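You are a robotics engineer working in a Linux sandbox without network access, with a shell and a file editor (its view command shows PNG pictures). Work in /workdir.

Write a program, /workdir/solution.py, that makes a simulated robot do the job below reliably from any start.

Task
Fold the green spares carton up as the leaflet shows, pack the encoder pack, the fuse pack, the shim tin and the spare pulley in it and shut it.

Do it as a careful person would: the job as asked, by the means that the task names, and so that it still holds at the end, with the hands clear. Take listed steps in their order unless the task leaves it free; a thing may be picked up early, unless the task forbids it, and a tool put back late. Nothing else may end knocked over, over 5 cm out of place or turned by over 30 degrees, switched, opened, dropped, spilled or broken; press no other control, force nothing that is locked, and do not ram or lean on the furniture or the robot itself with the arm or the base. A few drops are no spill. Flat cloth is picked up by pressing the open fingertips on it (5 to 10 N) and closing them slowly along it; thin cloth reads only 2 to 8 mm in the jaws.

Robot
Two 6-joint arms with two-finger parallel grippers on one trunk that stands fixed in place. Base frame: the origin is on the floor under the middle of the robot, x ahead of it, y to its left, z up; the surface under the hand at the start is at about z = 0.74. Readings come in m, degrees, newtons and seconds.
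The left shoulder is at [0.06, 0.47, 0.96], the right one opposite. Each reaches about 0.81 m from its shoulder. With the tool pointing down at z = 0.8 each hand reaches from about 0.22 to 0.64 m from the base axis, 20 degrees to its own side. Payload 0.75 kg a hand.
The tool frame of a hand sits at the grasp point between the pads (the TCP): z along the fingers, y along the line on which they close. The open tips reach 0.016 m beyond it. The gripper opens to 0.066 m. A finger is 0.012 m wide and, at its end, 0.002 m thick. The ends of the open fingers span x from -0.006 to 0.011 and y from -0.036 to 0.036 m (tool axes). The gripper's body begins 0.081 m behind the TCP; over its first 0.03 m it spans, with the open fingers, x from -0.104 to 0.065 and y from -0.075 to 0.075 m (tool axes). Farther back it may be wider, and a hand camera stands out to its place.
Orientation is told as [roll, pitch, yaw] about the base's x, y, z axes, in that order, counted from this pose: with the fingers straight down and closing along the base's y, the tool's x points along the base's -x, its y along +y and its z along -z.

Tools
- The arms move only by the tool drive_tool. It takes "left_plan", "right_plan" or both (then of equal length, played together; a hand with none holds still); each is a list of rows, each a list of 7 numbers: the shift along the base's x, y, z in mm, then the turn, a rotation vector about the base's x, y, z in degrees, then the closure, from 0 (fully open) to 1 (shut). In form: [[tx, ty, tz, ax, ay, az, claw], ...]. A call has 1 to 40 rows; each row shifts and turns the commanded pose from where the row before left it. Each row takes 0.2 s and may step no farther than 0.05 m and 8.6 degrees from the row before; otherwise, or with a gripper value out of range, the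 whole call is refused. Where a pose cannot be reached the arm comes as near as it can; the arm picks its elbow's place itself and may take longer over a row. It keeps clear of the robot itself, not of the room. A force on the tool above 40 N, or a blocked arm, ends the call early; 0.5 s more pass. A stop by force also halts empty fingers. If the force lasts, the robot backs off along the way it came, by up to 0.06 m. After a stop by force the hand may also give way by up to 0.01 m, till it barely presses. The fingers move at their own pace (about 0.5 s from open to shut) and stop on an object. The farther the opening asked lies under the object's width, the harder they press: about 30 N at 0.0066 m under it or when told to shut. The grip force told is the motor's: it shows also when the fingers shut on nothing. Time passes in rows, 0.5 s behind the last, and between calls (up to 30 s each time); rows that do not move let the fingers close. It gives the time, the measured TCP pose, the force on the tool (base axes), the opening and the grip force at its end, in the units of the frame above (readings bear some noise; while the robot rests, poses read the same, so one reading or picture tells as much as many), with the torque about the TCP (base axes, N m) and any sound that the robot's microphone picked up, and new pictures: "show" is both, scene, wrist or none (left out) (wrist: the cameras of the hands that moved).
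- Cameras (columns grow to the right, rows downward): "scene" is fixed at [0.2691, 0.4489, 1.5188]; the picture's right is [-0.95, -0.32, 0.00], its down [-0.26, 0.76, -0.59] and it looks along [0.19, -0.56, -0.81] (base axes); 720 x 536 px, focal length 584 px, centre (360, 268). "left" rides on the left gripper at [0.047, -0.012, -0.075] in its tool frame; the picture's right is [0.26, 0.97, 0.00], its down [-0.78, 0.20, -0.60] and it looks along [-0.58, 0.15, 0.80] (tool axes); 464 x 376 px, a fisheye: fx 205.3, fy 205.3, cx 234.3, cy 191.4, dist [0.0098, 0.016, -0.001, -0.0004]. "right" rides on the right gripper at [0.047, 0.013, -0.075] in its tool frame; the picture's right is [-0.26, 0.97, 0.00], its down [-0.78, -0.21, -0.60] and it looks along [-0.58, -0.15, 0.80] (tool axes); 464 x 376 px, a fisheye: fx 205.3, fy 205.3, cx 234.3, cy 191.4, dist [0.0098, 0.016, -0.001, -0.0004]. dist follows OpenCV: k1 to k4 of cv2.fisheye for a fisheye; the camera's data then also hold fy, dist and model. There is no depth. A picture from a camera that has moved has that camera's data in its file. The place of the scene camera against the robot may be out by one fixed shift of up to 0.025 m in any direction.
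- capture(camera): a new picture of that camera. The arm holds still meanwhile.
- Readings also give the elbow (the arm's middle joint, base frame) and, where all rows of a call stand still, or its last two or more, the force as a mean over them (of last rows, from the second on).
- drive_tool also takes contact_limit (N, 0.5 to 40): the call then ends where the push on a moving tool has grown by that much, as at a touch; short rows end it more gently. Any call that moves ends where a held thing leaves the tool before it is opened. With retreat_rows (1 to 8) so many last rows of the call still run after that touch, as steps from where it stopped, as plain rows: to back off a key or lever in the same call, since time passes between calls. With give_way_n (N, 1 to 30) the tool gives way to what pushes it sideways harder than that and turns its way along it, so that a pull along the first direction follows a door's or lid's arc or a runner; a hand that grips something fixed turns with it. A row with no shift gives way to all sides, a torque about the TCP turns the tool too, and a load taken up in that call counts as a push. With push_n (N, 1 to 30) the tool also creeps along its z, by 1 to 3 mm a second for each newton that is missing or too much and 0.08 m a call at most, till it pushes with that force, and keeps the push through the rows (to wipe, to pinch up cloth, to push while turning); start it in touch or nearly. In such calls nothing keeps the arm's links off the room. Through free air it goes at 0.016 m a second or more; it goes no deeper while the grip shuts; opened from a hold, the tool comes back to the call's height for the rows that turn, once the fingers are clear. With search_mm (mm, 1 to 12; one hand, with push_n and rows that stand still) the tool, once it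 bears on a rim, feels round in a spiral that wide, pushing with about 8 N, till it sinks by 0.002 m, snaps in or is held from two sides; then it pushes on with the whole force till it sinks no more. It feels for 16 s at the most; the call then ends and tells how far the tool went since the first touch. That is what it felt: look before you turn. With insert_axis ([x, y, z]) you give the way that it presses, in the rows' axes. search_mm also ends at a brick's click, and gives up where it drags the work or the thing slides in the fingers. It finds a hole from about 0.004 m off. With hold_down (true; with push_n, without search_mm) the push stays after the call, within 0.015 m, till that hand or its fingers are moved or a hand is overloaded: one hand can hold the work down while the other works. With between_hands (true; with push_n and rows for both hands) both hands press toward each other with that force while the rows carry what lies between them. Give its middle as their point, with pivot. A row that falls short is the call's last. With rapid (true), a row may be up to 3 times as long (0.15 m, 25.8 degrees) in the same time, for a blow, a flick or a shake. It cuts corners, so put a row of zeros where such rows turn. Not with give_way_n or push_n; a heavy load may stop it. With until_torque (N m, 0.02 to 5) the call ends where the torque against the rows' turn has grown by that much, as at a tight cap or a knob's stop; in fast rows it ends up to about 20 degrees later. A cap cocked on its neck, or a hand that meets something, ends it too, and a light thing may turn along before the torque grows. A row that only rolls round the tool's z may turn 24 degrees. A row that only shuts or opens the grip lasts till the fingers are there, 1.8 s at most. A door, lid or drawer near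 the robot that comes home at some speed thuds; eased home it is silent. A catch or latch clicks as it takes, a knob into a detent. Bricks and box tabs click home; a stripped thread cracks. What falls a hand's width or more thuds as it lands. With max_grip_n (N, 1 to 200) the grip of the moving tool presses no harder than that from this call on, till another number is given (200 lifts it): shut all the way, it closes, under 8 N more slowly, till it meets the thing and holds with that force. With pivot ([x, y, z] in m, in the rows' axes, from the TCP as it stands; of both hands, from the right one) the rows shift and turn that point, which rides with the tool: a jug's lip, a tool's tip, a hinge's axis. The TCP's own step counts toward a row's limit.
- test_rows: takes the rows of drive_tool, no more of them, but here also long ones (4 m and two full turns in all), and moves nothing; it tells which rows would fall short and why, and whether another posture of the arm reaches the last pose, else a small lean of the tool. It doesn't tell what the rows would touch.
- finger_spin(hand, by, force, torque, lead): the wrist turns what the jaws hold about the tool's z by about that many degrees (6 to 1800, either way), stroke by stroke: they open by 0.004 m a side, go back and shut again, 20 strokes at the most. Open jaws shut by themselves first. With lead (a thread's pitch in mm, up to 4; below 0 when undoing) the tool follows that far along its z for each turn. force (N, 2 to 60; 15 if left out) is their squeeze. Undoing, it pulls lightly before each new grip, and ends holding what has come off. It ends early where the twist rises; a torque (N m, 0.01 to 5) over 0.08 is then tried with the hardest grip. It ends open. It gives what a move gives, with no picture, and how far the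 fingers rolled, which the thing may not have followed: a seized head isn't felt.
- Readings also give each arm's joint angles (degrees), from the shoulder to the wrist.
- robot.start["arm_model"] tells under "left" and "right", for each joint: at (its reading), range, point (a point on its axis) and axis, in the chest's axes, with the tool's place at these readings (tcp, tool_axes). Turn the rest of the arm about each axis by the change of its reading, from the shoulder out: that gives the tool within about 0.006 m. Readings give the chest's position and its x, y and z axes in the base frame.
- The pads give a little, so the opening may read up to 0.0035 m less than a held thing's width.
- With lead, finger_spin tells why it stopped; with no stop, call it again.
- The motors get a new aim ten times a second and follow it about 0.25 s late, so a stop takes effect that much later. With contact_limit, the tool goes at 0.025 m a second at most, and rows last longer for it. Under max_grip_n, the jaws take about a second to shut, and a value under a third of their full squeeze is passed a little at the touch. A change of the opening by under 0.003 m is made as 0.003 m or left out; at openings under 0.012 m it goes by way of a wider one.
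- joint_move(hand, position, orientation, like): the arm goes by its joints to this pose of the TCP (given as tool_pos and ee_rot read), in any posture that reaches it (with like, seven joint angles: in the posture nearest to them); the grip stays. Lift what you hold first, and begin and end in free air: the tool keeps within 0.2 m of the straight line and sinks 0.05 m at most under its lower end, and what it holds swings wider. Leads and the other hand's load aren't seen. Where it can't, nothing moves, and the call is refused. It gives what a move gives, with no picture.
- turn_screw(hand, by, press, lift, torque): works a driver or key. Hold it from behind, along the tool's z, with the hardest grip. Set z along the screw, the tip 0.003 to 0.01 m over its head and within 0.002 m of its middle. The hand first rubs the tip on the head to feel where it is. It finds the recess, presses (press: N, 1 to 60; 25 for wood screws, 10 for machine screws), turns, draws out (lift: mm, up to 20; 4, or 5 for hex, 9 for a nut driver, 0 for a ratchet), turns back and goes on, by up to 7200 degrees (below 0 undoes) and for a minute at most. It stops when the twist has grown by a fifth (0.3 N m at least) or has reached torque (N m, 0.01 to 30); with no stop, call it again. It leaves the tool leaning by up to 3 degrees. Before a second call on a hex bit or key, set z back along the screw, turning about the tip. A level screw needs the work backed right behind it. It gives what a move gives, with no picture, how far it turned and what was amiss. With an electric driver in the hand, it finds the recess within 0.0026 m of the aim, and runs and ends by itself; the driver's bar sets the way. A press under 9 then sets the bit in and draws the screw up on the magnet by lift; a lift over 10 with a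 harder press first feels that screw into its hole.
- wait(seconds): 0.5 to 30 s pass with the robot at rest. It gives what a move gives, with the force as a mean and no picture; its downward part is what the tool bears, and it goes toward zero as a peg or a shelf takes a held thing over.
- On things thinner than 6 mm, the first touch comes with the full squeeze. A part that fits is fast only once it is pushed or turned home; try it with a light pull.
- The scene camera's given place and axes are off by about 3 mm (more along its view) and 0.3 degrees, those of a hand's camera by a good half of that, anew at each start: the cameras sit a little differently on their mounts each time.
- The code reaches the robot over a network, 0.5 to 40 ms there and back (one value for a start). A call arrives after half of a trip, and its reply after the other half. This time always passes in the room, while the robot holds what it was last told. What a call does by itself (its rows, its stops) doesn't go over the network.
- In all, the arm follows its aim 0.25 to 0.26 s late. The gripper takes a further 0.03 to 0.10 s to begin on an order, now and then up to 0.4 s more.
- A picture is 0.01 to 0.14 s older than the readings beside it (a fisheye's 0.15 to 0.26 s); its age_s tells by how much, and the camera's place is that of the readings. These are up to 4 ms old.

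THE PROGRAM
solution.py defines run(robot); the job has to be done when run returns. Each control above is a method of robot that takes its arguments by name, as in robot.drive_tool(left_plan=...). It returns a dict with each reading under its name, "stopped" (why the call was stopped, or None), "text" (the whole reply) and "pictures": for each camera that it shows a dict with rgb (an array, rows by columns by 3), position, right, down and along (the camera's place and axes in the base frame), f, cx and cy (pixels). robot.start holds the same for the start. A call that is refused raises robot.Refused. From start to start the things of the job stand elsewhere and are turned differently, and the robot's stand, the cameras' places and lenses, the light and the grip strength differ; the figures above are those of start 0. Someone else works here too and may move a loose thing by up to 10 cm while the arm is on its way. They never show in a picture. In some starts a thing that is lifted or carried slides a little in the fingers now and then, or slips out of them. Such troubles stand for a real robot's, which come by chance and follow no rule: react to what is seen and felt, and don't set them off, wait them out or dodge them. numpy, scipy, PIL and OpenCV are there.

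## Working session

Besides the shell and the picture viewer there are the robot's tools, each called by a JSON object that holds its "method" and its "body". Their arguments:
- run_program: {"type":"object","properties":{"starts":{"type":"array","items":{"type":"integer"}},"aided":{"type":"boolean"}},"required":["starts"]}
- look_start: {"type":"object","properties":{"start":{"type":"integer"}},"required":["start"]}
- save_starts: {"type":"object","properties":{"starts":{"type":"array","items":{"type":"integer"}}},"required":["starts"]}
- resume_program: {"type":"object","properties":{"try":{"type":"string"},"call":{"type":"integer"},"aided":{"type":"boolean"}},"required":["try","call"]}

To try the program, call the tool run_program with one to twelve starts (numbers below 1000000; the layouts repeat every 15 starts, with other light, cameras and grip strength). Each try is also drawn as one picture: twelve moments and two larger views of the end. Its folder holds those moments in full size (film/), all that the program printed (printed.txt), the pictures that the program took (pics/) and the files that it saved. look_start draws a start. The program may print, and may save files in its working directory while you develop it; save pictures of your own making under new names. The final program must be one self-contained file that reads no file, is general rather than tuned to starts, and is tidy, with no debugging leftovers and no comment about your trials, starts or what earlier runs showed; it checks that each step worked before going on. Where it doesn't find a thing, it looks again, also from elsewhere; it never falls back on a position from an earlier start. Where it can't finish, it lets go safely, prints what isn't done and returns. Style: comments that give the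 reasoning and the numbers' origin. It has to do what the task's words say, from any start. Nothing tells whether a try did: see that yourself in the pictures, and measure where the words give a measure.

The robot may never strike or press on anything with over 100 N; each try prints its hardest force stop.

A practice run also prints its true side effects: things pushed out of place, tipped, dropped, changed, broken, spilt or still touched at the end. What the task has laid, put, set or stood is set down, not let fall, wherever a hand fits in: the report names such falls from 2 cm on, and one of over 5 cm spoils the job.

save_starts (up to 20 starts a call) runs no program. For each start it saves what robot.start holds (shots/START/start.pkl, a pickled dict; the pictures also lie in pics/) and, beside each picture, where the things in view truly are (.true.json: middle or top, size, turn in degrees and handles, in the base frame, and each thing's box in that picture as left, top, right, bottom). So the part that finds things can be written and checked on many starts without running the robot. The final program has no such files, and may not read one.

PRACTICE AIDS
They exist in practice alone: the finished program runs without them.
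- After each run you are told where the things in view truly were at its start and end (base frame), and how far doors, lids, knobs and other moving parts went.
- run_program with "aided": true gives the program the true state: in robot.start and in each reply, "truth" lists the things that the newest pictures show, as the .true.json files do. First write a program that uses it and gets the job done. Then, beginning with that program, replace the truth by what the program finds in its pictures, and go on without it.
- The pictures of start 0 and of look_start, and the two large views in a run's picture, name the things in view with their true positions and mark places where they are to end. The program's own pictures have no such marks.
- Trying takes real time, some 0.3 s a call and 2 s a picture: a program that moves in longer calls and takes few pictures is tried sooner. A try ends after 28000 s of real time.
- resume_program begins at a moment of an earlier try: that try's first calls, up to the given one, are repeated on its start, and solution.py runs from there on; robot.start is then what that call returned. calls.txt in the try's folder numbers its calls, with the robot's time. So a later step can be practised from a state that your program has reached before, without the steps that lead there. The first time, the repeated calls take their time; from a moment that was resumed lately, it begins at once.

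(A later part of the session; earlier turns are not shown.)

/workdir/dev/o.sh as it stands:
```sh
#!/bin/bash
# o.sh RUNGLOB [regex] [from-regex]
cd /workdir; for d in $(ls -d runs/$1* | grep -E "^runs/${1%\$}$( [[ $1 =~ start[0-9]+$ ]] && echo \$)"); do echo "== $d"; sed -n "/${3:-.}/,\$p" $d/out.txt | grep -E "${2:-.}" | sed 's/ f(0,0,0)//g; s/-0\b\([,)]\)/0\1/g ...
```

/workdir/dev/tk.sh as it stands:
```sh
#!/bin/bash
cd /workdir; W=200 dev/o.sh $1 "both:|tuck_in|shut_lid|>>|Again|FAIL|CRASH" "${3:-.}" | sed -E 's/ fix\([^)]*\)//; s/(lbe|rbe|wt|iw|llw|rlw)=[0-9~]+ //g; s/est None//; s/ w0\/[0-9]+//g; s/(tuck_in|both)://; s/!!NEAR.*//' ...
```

```bash
cd /workdir; dev/tk.sh 069 54 "#4 "
```

```text
== runs/069_start13
   >> #4 (0,-2,1) (5,-3,0) true (393,-28,89)   bw=91 l=59 lf=82
[953] 1934 L(2,1,79) e(-8.9,1.3,5.3) f(-11,0,-2) F(5,-4,4) R(-59,3,54) e(7.2,2.7,-0.8) f(9,-3,0) F(4,-7,-8) 
   >> #5 (0,-2,1) (1,0,0) true (387,-36,90)   bw=91 l=55 lf=106
[954] 1934 L(3,1,80) e(-7.7,1.3,5.6) f(-6,-2,-2) F(6,4,6) R(-58,3,56) e(3.2,2.9,0.6) f(5,0,0) F(-4,2,-6) 
   >> #6 (0,-2,1) (0,0,0) true (387,-36,90)   bw=90 l=56 lf=106
[954] 1934 L(3,1,80) e(-8.0,0.7,5.6) f(-5,-2,-2) F(1,0,7) R(-59,2,55) e(2.2,2.1,0.5) f(4,0,0) F(0,-1,-5) 
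   >> #7 (0,-2,1) (-1,0,0) true (387,-37,90)   bw=90 l=55 lf=105
[956] 1934 L(3,0,74) e(-5.0,0.1,6.9) f(-4,-2,-9) F(2,1,14) R(-62,1,46) e(-0.9,1.3,-3.3) f(3,0,0) F(-2,0,0) 
   >> #8 (0,-2,1) (0,-1,0) true (388,-37,90)   bw=86 l=65 lf=100
[957] 1934 L(-3,-2,74) e(-6.8,-1.5,18.8) f(-6,-1,-7) F(15,9,23) R(-66,-1,44) e(-2.9,-0.5,-3.9) f(4,-1,0) F(-1,-4,-3) 
   >> #9 (0,-2,1) (2,-3,0) true (389,-38,90)   bw=91 l=60 lf=103
[958] 1934 L(-4,-2,74) e(-8.2,-2.2,18.7) f(-8,0,-12) F(16,6,27) R(-66,-1,44) e(-2.9,-1.3,-3.6) f(6,-3,0) F(-1,-3,-12) 
   >> #10 (0,-2,1) (4,-3,0) true (390,-39,90)   bw=91 l=60 lf=104
[959] 1934 L(-4,-2,74) e(-8.5,-2.2,18.7) f(-9,1,-17) F(12,-1,31) R(-66,-1,44) e(-3.1,-1.3,-3.8) f(8,-3,0) F(-9,2,-14) 
   >> #11 (0,-2,1) (6,-4,0) true (390,-39,90)   bw=91 l=60 lf=104
[960] 1934 L(-5,13,86) e(-16.7,12.7,11.0) f(-11,2,1) F(-2,-7,-2) R(-51,3,62) e(12.2,3.4,5.1) f(10,-4,0) F(-2,1,-6) 
   >> #12 (0,-2,1) (-2,0,0) true (381,-46,95)   bw=89 l=51 lf=127
[961] 1934 L(5,1,81) e(-6.0,0.6,6.7) f(-3,-2,-2) F(5,7,6) R(-53,-2,56) e(-0.2,-1.7,0.7) f(2,0,0) F(-8,5,2) 
   >> #13 (0,-2,1) (-3,1,0) true (389,-40,91)   bw=82 l=62 lf=109
[962] 1934 L(8,-3,80) e(-3.1,-3.0,5.9) f(-2,-3,-2) F(3,6,6) R(-51,-2,54) e(-2.7,-2.0,-0.5) f(1,1,0) F(-8,5,0) 
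   >> #14 (0,-2,1) (-2,1,0) true (390,-39,90)   bw=80 l=64 lf=111
[963] 1934 L(8,-3,80) e(-3.1,-3.0,5.8) f(-4,-3,-2) F(5,4,6) R(-50,-2,54) e(-2.4,-1.9,-0.9) f(2,1,0) F(-9,5,0) 
   >> #15 (0,-2,1) (-1,0,0) true (390,-39,90)   bw=80 l=64 lf=111
[964] 1934 L(5,-3,77) e(-2.9,-3.2,9.1) f(-5,-3,-9) F(8,6,17) R(-49,-2,48) e(-0.8,-1.7,-0.6) f(3,0,0) F(-7,0,2) 
   >> #16 (0,-2,1) (-1,1,0) true (390,-39,90)   bw=82 l=66 lf=118
[965] 1934 L(-1,-4,74) e(-5.2,-3.6,19.0) f(-4,-3,-7) F(12,10,23) R(-57,-2,43) e(-7.0,-2.0,-4.9) f(3,1,0) F(-1,-6,-10) 
   >> #17 (0,-2,1) (4,-2,0) true (390,-39,90)   bw=88 l=64 lf=114
[966] 1934 L(-2,-4,75) e(-6.1,-3.8,19.6) f(-9,-1,-12) F(18,7,28) R(-57,-2,44) e(-7.2,-2.4,-4.0) f(8,-2,0) F(-18,8,-11) 
   >> #18 (0,-2,1) (8,-4,0) true (390,-39,90)   bw=89 l=62 lf=115
[967] 1934 L(-3,-4,78) e(0.0,0.0,0.0) F(-2,-1,1) R(-58,-3,44) e(0.0,0.0,0.0) F(-3,4,1) STOP stopped in row 2 (left hand): the force on the tool passed
Again Trying to shut the lid: stopped in row 2 (left hand): the force on the tool passed its limit at 41 N (the readings are from after the stop); the
FAIL gave up: shut the lid 2197
```

```bash
cd /workdir; wc -l src/*.py; cat src/h_shut.py
```

```text
   211 src/a_model.py
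   270 src/b_vision.py
   162 src/c_items.py
   368 src/d_arm.py
   316 src/e_table.py
   270 src/f_front.py
   190 src/g_back.py
   182 src/h_shut.py
    82 src/i_run.py
   150 src/z_debug.py
  2201 total

# ---------------------------------------------------------------- packing and shutting

# Each spare's place (u, v) in the order of packing. They leave room for the fingers, and for
# the tuck and the wings, which come down outside ROOM (least u, most u, most |v|).
SPOTS = {'encoder pack': (-10, 46), 'fuse pack': (25, -47), 'shim tin': (33, 3), 'spare pulley': (-18, -9)}
ROOM = -45, 58, 80
OVER_WALLS = GRASP_HEIGHT + 58


def in_carton(bot, pose):
    """A pose on the table as seen from the carton."""
    return V(*(pose[:2] - bot.carton.pose[:2]) @ rz(bot.carton.pose[2])[:2, :2], pose[2] - bot.carton.pose[2])


def fits(name, pose, margin=0):
    rim = footprint(pose, ITEMS[name], margin)
    return rim[:, 0].min() > ROOM[0] and rim[:, 0].max() < ROOM[1] and abs(rim[:, 1]).max() < ROOM[2]


def free_spot(bot, name):
    """The item's own spot, or the nearest one that the items already packed leave free."""
    others = [footprint(pose, ITEMS[other]).astype('f4') for other, pose in bot.table.packed.items()]

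    def cost(spot):
        fingers = np.add(spot, np.outer((1, -1), (0, ITEMS[name][1] / 2 + 6)))
        rim = np.r_[footprint(V(*spot, 0), ITEMS[name]), fingers, [spot]]
        gap = min((-cv2.pointPolygonTest(other, tuple(p), True) for other in others for p in rim), default=4)
        return norm(np.subtract(spot, SPOTS[name])) + 30 * max(0, 4 - gap)

    return min((spot for spot in product(range(-22, 37, 2), range(-52, 53, 2)) if fits(name, V(*spot, 0), 3)), key=cost)


def pack(bot, name):
    bring(bot, TO_PACK)
    seen = bot.table.items[name]
    if not fits(name, in_carton(bot, seen)):  # else it has slipped out just over its place
        seen = put_in(bot, name)
    if not fits(name, in_carton(bot, seen), -3):
        raise Trouble(f'the {name} lies in the way of the lid')
    bot.table.packed[name] = in_carton(bot, seen)
    del bot.table.items[name]


def put_in(bot, name):
    """Sets an item in the carton. Returns where it is seen to lie then."""
    grasp = pick_up(bot, name, to_pack=True)
    if grasp.lean != PACKING_LEAN or grasp.width > ITEMS[name][1]:
        lay_aside(bot, grasp)
        grasp = pick_up(bot, name, to_pack=True)
    arm, lean, spot = grasp.arm, grasp.lean, free_spot(bot, name)
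    bot.glide(**bot.way(arm, [over(bot.table.items[name], CARRIED, grasp.yaw, lean)]), step=15)
    bot.use(1, on_carton=True)
    beside = (0, 165 * arm.side)
    bot.glide(**bot.way(arm, [over(beside, CARRIED, 0, lean), over(beside, OVER_WALLS, 0, lean)]), step=22)
    check_held(grasp)
    bot.approach(arm, [over(spot, OVER_WALLS, 0, lean)])
    set_down(bot, grasp, spot, 0, CARD, 6)
    bot.glide(**bot.way(arm, [over(spot, 70, 0, lean), over((-15, 0), 80, 0, lean, OPEN)]))
    view = bot.look(arm)
    seen = find_item(view, colours(view), name, bot.carton.pose, 100, CARD)
    if seen is None:
        raise Trouble(f'the {name} is not to be seen in the carton')
    return seen


def behind_lid(angle, u, force=0, back_wall=90):
    """The shut fingers on the lid's back, at u of the blank; `angle` is the sum of its two creases."""
    R, back_wall = HANGING @ rx(-38), min(angle, back_wall)
    at, on = touch('lid', dict(FLAPS, **{'back wall': back_wall, 'lid': angle - back_wall}), u, 0, R, (1, -1))
    return To(at, R, 0, force * on)


def get_behind_lid(bot):
    """Returns the lid's slope."""
    def slope():
        return bot.carton.angles['back wall'] + bot.carton.angles['lid']

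    def behind(back, up, width=0):
        to = behind_lid(slope(), 198, back_wall=bot.carton.angles['back wall'])
        return To(to.at + (back, 0, up), to.R, width)

    bot.near.tip = BETWEEN
    unsure = {name: (max(0, bot.carton.angles[name] - 18), bot.carton.angles[name] + 18) for name in ('back wall', 'lid')}
    bot.approach(bot.near, [behind(55, 60, OPEN), behind(50, 40, OPEN)], unsure=unsure)
    bot.glide([behind(45, 35), behind(18, 3)], step=20)
    return slope()


def crease_lid(bot):
    """Bending the lid's crease would tip the carton over, so its front wall is pinched for the
    first 45 degrees, from aside, out of the flaps' way."""
    bring(bot, TO_SHUT)
    grip_front(bot, 55, -40)
    start = get_behind_lid(bot)
    bot.move([behind_lid(a, 198, 1.5) for a in np.r_[start:88:8, 88]], step=12)
    bot.servo([behind_lid(a, 196, 3) for a in (95, 105, 115, 125, 135)])
    bot.wait(DWELL)
    bot.move([behind_lid(a, 196) for a in range(125, 60, -10)], step=12)
    bot.holder, out = None, bot.far.at + 45 * bot.far.as_true(*bot.far.goal)[1][:, 2]
    bot.move(far=[To(width=20), To(), To(out)], step=10)
    bot.glide([To(bot.near.at + (30, 0, 25))])
    bot.carton.angles.update({'back wall': 54, 'lid': 24})


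def on_lid(angle, force=0):
    """Near the crease the push cannot tip the carton, and is hard enough to hold it."""
    return behind_lid(angle, np.interp(angle, (80, 110), (190, 163)), force)


AT_FRONT = HANGING @ rx(40)        # the far hand, leaning out of the tuck's swing
AJAR = {'back wall': 52, 'lid': 54}  # where the lid springs back to if the tuck does not hold it


def swing_lid_over(bot):
    """The far hand stands before the carton against the push. Returns the near hand's extra force."""
    start = get_behind_lid(bot)
    bot.far.tip = BETWEEN
    bot.approach(bot.far, [To((-100, 0, 120), AT_FRONT, OPEN), To((-85, 0, 80))], moved=False)
    bot.glide(far=[To((-80, 0, 70), width=0), To((-72, 0, 38))], step=20)
    bot.move(far=[To((-65, 0, 38))], step=5)
    bot.holder = Holder(bot.far, 0, 10)
    extra = bot.servo([on_lid(a, np.interp(a, (80, 110, 130), (0.5, 3, 5))) for a in np.r_[min(start, 110):145:8, 149]])
    bot.holder = None
    bot.move(far=[To((-78, 0, 40))], step=6)
    return extra


def tuck_in(bot, extra):
    """The tuck would land on the front wall. So the far fingers, leaning so that their face is
    upright, push its end in and guide it down. If it still meets the wall, they push farther."""
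    near, far = bot.near, bot.far
    bot.glide(far=[To((-92, 0, 60)), To((-95, 0, 92), HANGING @ rx(24), OPEN)])
    bot.carton.angles.update({'back wall': 90, 'lid': 61})
    bot.look(far, unsure={'lid': (48, 72), 'tuck': (8, 68)})
    start, more = bot.carton.angles['back wall'] + bot.carton.angles['lid'], np.zeros(3)
    bot.carton.angles.update(AJAR)
    near.fix[:3] += near.frame.axes @ (on_lid(start).at - near.at)

    def both(angle, press, u, z, push):
        """The near hand takes all of the push, or the back wall gives way."""
        nonlocal more
        lid, face = on_lid(angle), To((u, 0, z), force=more + (push, 0, 0))
        lid.force = extra * [1, 1, 0] - face.force - (1, 0, press)
        near.set_out((-5, 0, -5 * np.sign(press)))
        far.set_out()
        bot.move([lid], [face], step=5)
        more = far.make_up(more, face.at, (1, 1, 0))
        snap(bot, 'far', f'{fmt(extra)} {fmt(more)}')
        return near.at[2] - lid.at[2]

    bot.glide(far=[To(width=0), To(), To((-90, 0, 62)), To((-77, 0, 58))], within=2, step=15)
    for u, push in ((-68, 0.5), (-60, 2.5)):
        both(start, 2, u, 57, push)
    for u in (-49, -45, -41):
        for short in (5, 0, 0):
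            both(min(start, 152), 2, u - short, 55, 4)
        both(159, 9, u, 49, 4)
        if any(both(172, press, u - 2, 48, 4) < 3 for press in (7, 12, 17)):
            break
        both(150, -1, u - 2, 57, 4)
    else:
        raise Trouble('the tuck does not go behind the front wall')
    bot.move([on_lid(174, 6)], [To(far.at + (-9, 0, 5)), To((-78, 0, 54))], step=4)
    snap(bot, 'far')


def shut_lid(bot):
    bring(bot, TO_SHUT)
    tuck_in(bot, swing_lid_over(bot))
    bot.near.set_out(-5 * UP)
    bot.move([on_lid(181, 8)], step=4, rest=2)
    snap(bot, 'far')
    bot.wait(DWELL)
    bot.move([on_lid(180), To(on_lid(180).at + 25 * UP)], step=4)
    bot.carton.angles.update({'back wall': 88, 'lid': 90, 'tuck': 90})
    bot.glide([To((110, 0, 120), width=OPEN)], [To((-120, 0, 90), width=OPEN)])
    bot.wait(DWELL)
    bot.look(bot.far, unsure={'lid': (30, 92)})
    if bot.carton.angles['back wall'] + bot.carton.angles['lid'] < 173:
        bot.carton.angles.update(AJAR, tuck=68)
        raise Trouble('the lid has not stayed shut')
```

```bash
cd /workdir; cat src/d_arm.py
```

```text
# ---------------------------------------------------------------- the arms

DOWN = np.diag([-1., 1, -1])  # the tool's axes with the fingers down, closing along y
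OPEN = 66.
BETWEEN, LOWER = V(3, 0, 16), V(3, OPEN / 2, 16)  # between the fingertips; the near one, open
# Links and ranges as in robot.start['arm_model'], whose third joint never moves.
UPPER_ARM, FOREARM, HAND = V(60, 0, 300), 300., 200.
LOWEST, HIGHEST = V(-172, -101, 16, -172, -102, -172), V(172, 68, 175, 172, 123, 172)
# Measured by pressing on the table (N m/rad) and by reversing each joint (degrees).
STIFFNESS = V(67, 270, 210, 40, 110, 10)
SLACK = V(0.12, 0.68, 0.44, 0.11, 0.19, 0.12)


def forward(shoulder, q):
    upper = rz(q[0]) @ ry(q[1])
    lower = upper @ ry(q[2])
    R = lower @ rz(q[3]) @ ry(q[4]) @ rz(q[5])
    return shoulder + upper @ UPPER_ARM + FOREARM * lower[:, 2] + HAND * R[:, 2], R


def inverse(shoulder, p, R, near):
    """Joint angles for a pose, the nearest to `near`. Out of reach, the elbow is straight."""
    wrist = p - HAND * R[:, 2] - shoulder
    upper, kink = norm(UPPER_ARM), np.arctan2(UPPER_ARM[0], UPPER_ARM[2])
    bend = np.arccos(np.clip((wrist @ wrist - upper ** 2 - FOREARM ** 2) / (2 * upper * FOREARM), -1, 1))
    pitch = (np.arctan2(norm(wrist[:2]), wrist[2]) - kink
             - np.arctan2(FOREARM * np.sin(bend), upper + FOREARM * np.cos(bend)))
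    arm = np.degrees([np.arctan2(wrist[1], wrist[0]), pitch, bend + kink])
    M = (rz(arm[0]) @ ry(arm[1] + arm[2])).T @ R
    q = np.r_[arm, np.degrees([np.arctan2(M[1, 2], M[0, 2]), np.arccos(np.clip(M[2, 2], -1, 1)),
                               np.arctan2(M[2, 1], -M[2, 0])])]
    flipped = q * [1, 1, 1, 1, -1, 1] + [0, 0, 0, 180, 0, 180]
    return near + min((wrap(q - near), wrap(flipped - near)), key=lambda d: abs(d).sum())


def in_range(q):
    return bool(np.all((q > LOWEST) & (q < HIGHEST)))


class To:
    """A point on a hand's way: where its tip is, how it is turned from fingers-down, how wide
    it is open (None: as before) and the force it exerts there."""

    def __init__(self, at=None, R=None, width=None, force=(0, 0, 0)):
        self.at, self.R, self.width, self.force = at, R, width, V(*force)


class Frame:
    """Upright axes on the table, mirrored left to right if side is -1."""

    def __init__(self, pose=(0, 0, 0), side=1):
        self.origin, self.mirror = V(*pose[:2], TABLE), np.diag([1., side, 1])
        self.axes = rz(pose[2]) @ self.mirror


def jacobian(shoulder, q, tip):
    """What a degree of each joint does to a point of the tool (mm, base axes) and to the
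    tool's attitude (degrees, its own axes)."""
    p, R = forward(shoulder, q)
    moved = [forward(shoulder, q + d) for d in np.eye(6) * 0.01]
    return np.stack([np.r_[P - p + (Q - R) @ tip, np.degrees((R.T @ Q)[[2, 0, 1], [1, 2, 0]])]
                     for P, Q in moved], 1) / 0.01


class Lag:
    """How far an arm stops short of its aim, learnt by a Kalman filter as it moves. Each joint
    lags by its slack (friction) in the sense it last moved in, by its sag under gravity and by
    some 0.2 degrees that hold only near a posture. The last six figures are the shift and turn
    from the aim as counted here to the robot's own, which is never told."""

    def __init__(self):
        self.sense = np.zeros(6)
        self.x = np.r_[SLACK, 0, -1.4, np.zeros(16)]
        self.P = np.diag(np.r_[0.2 * SLACK, 0.1, 0.7, 0.5, 0.1, 0.3, 0.1, [0.2] * 6, np.zeros(6)] ** 2)

    def lose_aim(self, shoulder, q):
        """At the start and after a stop, the robot's aim is what keeps the arm where it is."""
        self.sense[:], self.x[18:] = 0, 0
        self.x[18:21] = self.aim(shoulder, q, 0)[0] - forward(shoulder, q)[0]
        self.P[18:], self.P[:, 18:] = 0, 0
        self.P[18:, 18:] = np.diag([4, 4, 6, 1, 1, 0.5]) ** 2

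    def follow(self, change):
        self.sense = np.clip(self.sense + change / 0.1, -1, 1)
        keep = np.ones(24)
        keep[12:18] = np.exp(-norm(change) / 30)
        self.x *= keep
        self.P = self.P * np.outer(keep, keep) + np.diag(1 - keep ** 2) * 0.2 ** 2

    def terms(self, q):
        forearm = sind(q[1] + q[2])
        levers = 1, (sind(q[1] + 11) + forearm) / 1.4, forearm, 1, 1, 1
        return np.c_[np.diag(self.sense), np.diag(levers), np.eye(6)]

    def aim(self, shoulder, q, load):
        p, R = forward(shoulder, q + self.terms(q) @ self.x[:18] + load)
        return p - self.x[18:21], R @ turn(-self.x[21:])

    def learn(self, shoulder, q, aim):
        aimed = inverse(shoulder, aim[0] + self.x[18:21], aim[1] @ turn(self.x[21:]), q)
        k = abs(self.sense) == 1
        miss = (aimed - q - self.terms(q) @ self.x[:18])[k].clip(-3, 3)
        H = np.c_[self.terms(q), -np.linalg.inv(jacobian(shoulder, q, np.zeros(3)))][k]
        noise = V(0.1, 0.15, 0.15, 0.3, 0.15, 0.3)[k]
        gain = self.P @ H.T @ np.linalg.inv(H @ self.P @ H.T + np.diag(noise ** 2))
        self.x += gain @ miss
        self.P -= gain @ H @ self.P


class Arm:
    """Turns a way for the fingertip into rows that allow for friction, load and sag."""

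    def __init__(self, name, side, reading):
        self.name, self.side, self.shoulder = name, side, V(60, 470 * side, 960)
        self.frame, self.tip, self.lag, self.load = Frame(), BETWEEN, Lag(), None
        self.mount, self.fixes, self.fix, self.hold_fix = np.zeros(3), [], np.zeros(6), None
        self.q = V(-55 * side, 20, 75, 0, 85, -55 * side)
        self.read(reading)
        self.width = self.opening
        self.restart()

    def read(self, reading):
        angles = reading[self.name + '_ee_rot']
        self.pose = (np.array(reading[self.name + '_tool_pos']) * 1000,
                     Rotation.from_euler('xyz', angles, degrees=True).as_matrix() @ DOWN)
        self.opening = reading[self.name + '_width'] * 1000

    def restart(self):
        self.aim = self.goal = self.pose
        self.q, self.force = self.joints(self.pose), np.zeros(3)
        self.lag.lose_aim(self.shoulder, self.q)

    def settle(self):
        """Makes where the hand is its goal. No joint has to move then, so none lags."""
        self.goal, self.q, self.lag.sense[:] = self.pose, self.joints(self.pose), 0

    def set_out(self, push=(0, 0, 0)):
        """Friction will act against the way still to go from here, and against a push (mm)."""
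        self.q = self.joints((self.pose[0] - self.frame.axes @ push, self.pose[1]))

    def joints(self, pose):
        return inverse(self.shoulder, *pose, self.q)

    def as_read(self, at, R):
        """The reading at which the tip truly is at `at` and the tool truly turned by R."""
        f = self.frame
        R = f.axes @ R @ f.mirror @ DOWN
        return f.origin + f.axes @ at - R @ f.mirror @ self.tip - self.fix[:3], turn(-self.fix[3:]) @ R

    def as_true(self, p, R):
        f, R = self.frame, turn(self.fix[3:]) @ R
        return f.axes.T @ (p + self.fix[:3] + R @ f.mirror @ self.tip - f.origin), f.axes.T @ R @ DOWN @ f.mirror

    @property
    def at(self):
        return self.as_true(*self.pose)[0]

    def levers(self):
        """Metres that the tip moves, in the frame's axes, for a radian of each joint."""
        J = jacobian(self.shoulder, self.q, self.frame.mirror @ self.tip)
        return self.frame.axes.T @ np.degrees(J[:3]) / 1000

    def spring(self):
        """The tip's stiffness in N/mm."""
        J = self.levers()
        return np.linalg.inv(J / STIFFNESS @ J.T) / 1000

    def make_up(self, force, at, axes=(1, 1, 1)):
        """`force`, grown by most of what the tip still lacks to get to `at` along the given axes."""
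        return np.clip(force + 0.6 * self.spring() @ ((at - self.at) * axes) * axes, -9, 9)

    def path(self, way, step, swing):
        (p, R), width, force = self.as_true(*self.goal), self.width, self.force
        path, Q = [], self.frame.mirror @ self.frame.axes  # the wrist's roll counts from straight ahead
        for to in way:
            P = p if to.at is None else V(*to.at)
            a = lean_and_yaw(Q @ R)
            by = 0 * a if to.R is None else lean_and_yaw(Q @ to.R) - a
            width = width if to.width is None else to.width
            n = int(max(norm(P - p) / step, norm(by) / swing, norm(to.force - force) / 5) + 0.999) or 1
            path += [(p + (P - p) * s, Q.T @ turn((a + by * s)[:3]) @ rz((a + by * s)[3]), width,
                      force + (to.force - force) * s) for s in np.arange(1, n + 1) / n]
            p, R, _, force = path[-1]
        return path

    def check(self, path):
        q = self.q
        for at, R, _, _ in path:
            before, q = q, inverse(self.shoulder, *self.as_read(at, R), q)
            if np.any((q < np.minimum(LOWEST, before - 0.5)) | (q > np.maximum(HIGHEST, before + 0.5))):
                raise Trouble(f'the {self.name} arm cannot reach')

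    def row(self, at, R, width, force):
        """The row that takes the hand on to one point of a path."""
        self.goal, self.width, self.force = self.as_read(at, R), width, force
        q = self.joints(self.goal)
        self.lag.follow(q - self.q)
        self.q = q
        p, R = self.lag.aim(self.shoulder, q, np.degrees(force @ self.levers() / STIFFNESS))
        shift, by = p - self.aim[0], rotvec(R @ self.aim[1].T)
        share = 1 / max(1, norm(shift) / 49, norm(by) / 8.5)  # the limits of a row
        self.aim = self.aim[0] + share * shift, turn(share * by) @ self.aim[1]
        return [float(x) for x in (*(share * shift), *(share * by), np.clip(1 - width / OPEN, 0, 1))]

    def learn(self):
        """To be called at rest in free air."""
        self.q = self.joints(self.pose)
        self.lag.learn(self.shoulder, self.q, self.aim)


class Stopped(Trouble):
    """The robot has ended a move early."""


class Bot:
    """The robot and what is known of the table. `near` is the arm on the side that the frame
    calls left and does the work; `far` mostly holds the carton."""

    def __init__(self, robot):
        self.robot = robot
        self.arms = Arm('left', 1, robot.start), Arm('right', -1, robot.start)
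        self.table, self.carton, self.holder, self.place = Table(), None, None, None
        self.use(1)

    def use(self, side, on_carton=False):
        self.side, self.on_carton = side, on_carton
        self.near, self.far = self.arms[::side]
        for arm in self.arms:
            arm.frame = Frame(self.carton.pose if on_carton else (0, 0, 0), side)

    def mine(self, name):
        """The full name of the near arm's 'side', 'wing', ..."""
        return f'{self.near.name} {name}'

    def note(self, reading):
        for arm in self.arms:
            arm.read(reading)
        if reading['stopped']:
            for arm in self.arms:
                arm.restart()
            raise Stopped(reading['stopped'])
        for arm in self.arms:
            if f'{arm.name} hand out of reach' in reading['text']:
                arm.restart()
                raise Trouble(f'the {arm.name} hand has not got where it was sent')
        return reading['text']

    def wait(self, seconds):
        return self.note(self.robot.wait(seconds=seconds))

    def move(self, near=(), far=(), step=25, swing=6, rest=0, **options):
        """Plays ways for one or both hands, then `rest` rows of standing still."""
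        paths = {arm: arm.path(way, step, swing) for arm, way in ((self.near, near), (self.far, far)) if way}
        rows, text = max(map(len, paths.values())) + rest, ''
        for arm, path in paths.items():
            arm.check(path)
            path += [path[-1]] * (rows - len(path))
        for i in range(0, rows, 40):
            plans = {arm.name + '_plan': [arm.row(*point) for point in path[i:i + 40]]
                     for arm, path in paths.items()}
            try:
                reading = self.robot.drive_tool(**plans, **options)
            except self.robot.Refused as refusal:
                reading = dict(self.robot.wait(seconds=0.5), stopped=str(refusal))
            text += self.note(reading)
        return text

    def glide(self, near=(), far=(), within=None, step=40):
        """A move through free air, corrected till the tips are `within` mm of their goals."""
        for _ in range(3):
            self.move(near, far, step=step, swing=7.5, rest=2)
            for arm, way in ((self.near, near), (self.far, far)):
                if way:
                    arm.learn()
            near, far = ([To()] if way and within and norm(arm.at - arm.as_true(*arm.goal)[0]) > within else ()
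                         for arm, way in ((self.near, near), (self.far, far)))
            if not near and not far:
                return

    def way(self, arm, way):
        """`way` as the argument that move and glide take for that arm."""
        return {'near' if arm is self.near else 'far': way}

    def view(self, arm):
        """A picture from a hand at rest. Its fix is expected near the mean of the last ones:
        it changes by some 3 mm and a degree with the posture."""
        picture = self.robot.capture(camera=arm.name)['pictures'][arm.name]
        tcp, R = arm.pose
        if arm.fixes:
            fix = np.mean(arm.fixes[-6:], 0) * [0.8, 0.8, 1, 1, 1, 0.9]  # or it drifts with the carton's pose
            return View(picture, tcp, R @ arm.mount, fix, (4, 4, 3, 2, 2, 1.5))
        return View(picture, tcp, R @ arm.mount, arm.fix, (7, 7, 5, 3, 3, 3))

    def look(self, arm, moved=True, unsure=()):
        """Finds the carton from where a hand is, and with it that hand's fix. `moved` tells that
        it may have been touched since it was last seen. Returns the view."""
        view = self.view(arm)
        if arm.load:
            view.hide(arm.pose[0] + np.array(list(product((-30, 34), (-22, 22), (0, 24)))) @ arm.pose[1].T + view.fix[:3])
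        found = locate(self.carton, view, (6, 6, 3) if moved else (1, 1, 0.5), unsure)
        if found is None:
            shifted = self.carton.copy()
            search(shifted, [view], (108, 108, 30))
            found = locate(shifted, view, (20, 20, 6), unsure)
        if found is None:
            raise Trouble('the carton does not look as expected')
        self.carton, arm.fix = found, view.fix
        arm.fixes.append(view.fix)
        if self.holder:
            self.holder.anchor = self.holder.arm.pose[0]
        self.use(self.side, self.on_carton)
        return view

    def approach(self, arm, way, moved=True, unsure=()):
        """Goes along a way that ends near the carton and looks; again if that was not there."""
        for _ in range(3):
            self.glide(**self.way(arm, way))
            goal = arm.as_true(*arm.goal)[0]
            view = self.look(arm, moved, unsure)
            if norm(arm.as_true(*arm.goal)[0] - goal) < 20:
                return view
            way, moved = way[-1:], True
        raise Trouble('the carton is not where it was seen')

    def servo(self, way, extra=(0, 0, 0), axes=(1, 1, 1), again=0, **options):
        """Takes the near hand through points in touch with the card. After each, `extra` force
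        is added for what it still falls short along the given axes (the waist yields 5 mm to a
        newton), and the holder is braced against the push. Returns that force."""
        extra = V(*extra) * axes
        for to in way + way[-1:] * again:
            force, at, far = to.force + extra, to.at, ()
            if self.holder:
                at, far = at + self.holder.drift(), [To(force=self.holder.force(force))]
            for last in (False, False, True):
                self.near.set_out()
                try:
                    self.move([To(at, to.R, to.width, force)], far, **options)
                    break
                except Stopped as stop:  # card that slides between the fingers counts as lost
                    if last or 'left the tool' not in str(stop):
                        raise
            extra = self.near.make_up(extra, at, axes)
            if self.holder:
                self.holder.brace()
        return extra


class Holder:
    """A hand that holds the carton where it has got hold of it."""

    def __init__(self, arm, press, grip):
        """It presses down with one force and can bear the other sideways."""
        self.arm, self.press, self.grip = arm, -press * UP, grip
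        self.anchor, self.extra = arm.pose[0], np.zeros(3)

    def force(self, push):
        """The table's friction takes about half of a push on the carton."""
        along = self.extra - 0.5 * push * [1, 1, 0]
        return self.press + along / max(1, norm(along) / self.grip)

    def drift(self):
        """How far the carton has been pushed along with the hand."""
        return self.arm.frame.axes.T @ (self.arm.pose[0] - self.anchor) * [1, 1, 0]

    def brace(self):
        self.extra[:2] = np.clip(self.extra - 0.5 * self.arm.spring() @ self.drift(), -8, 8)[:2]
```

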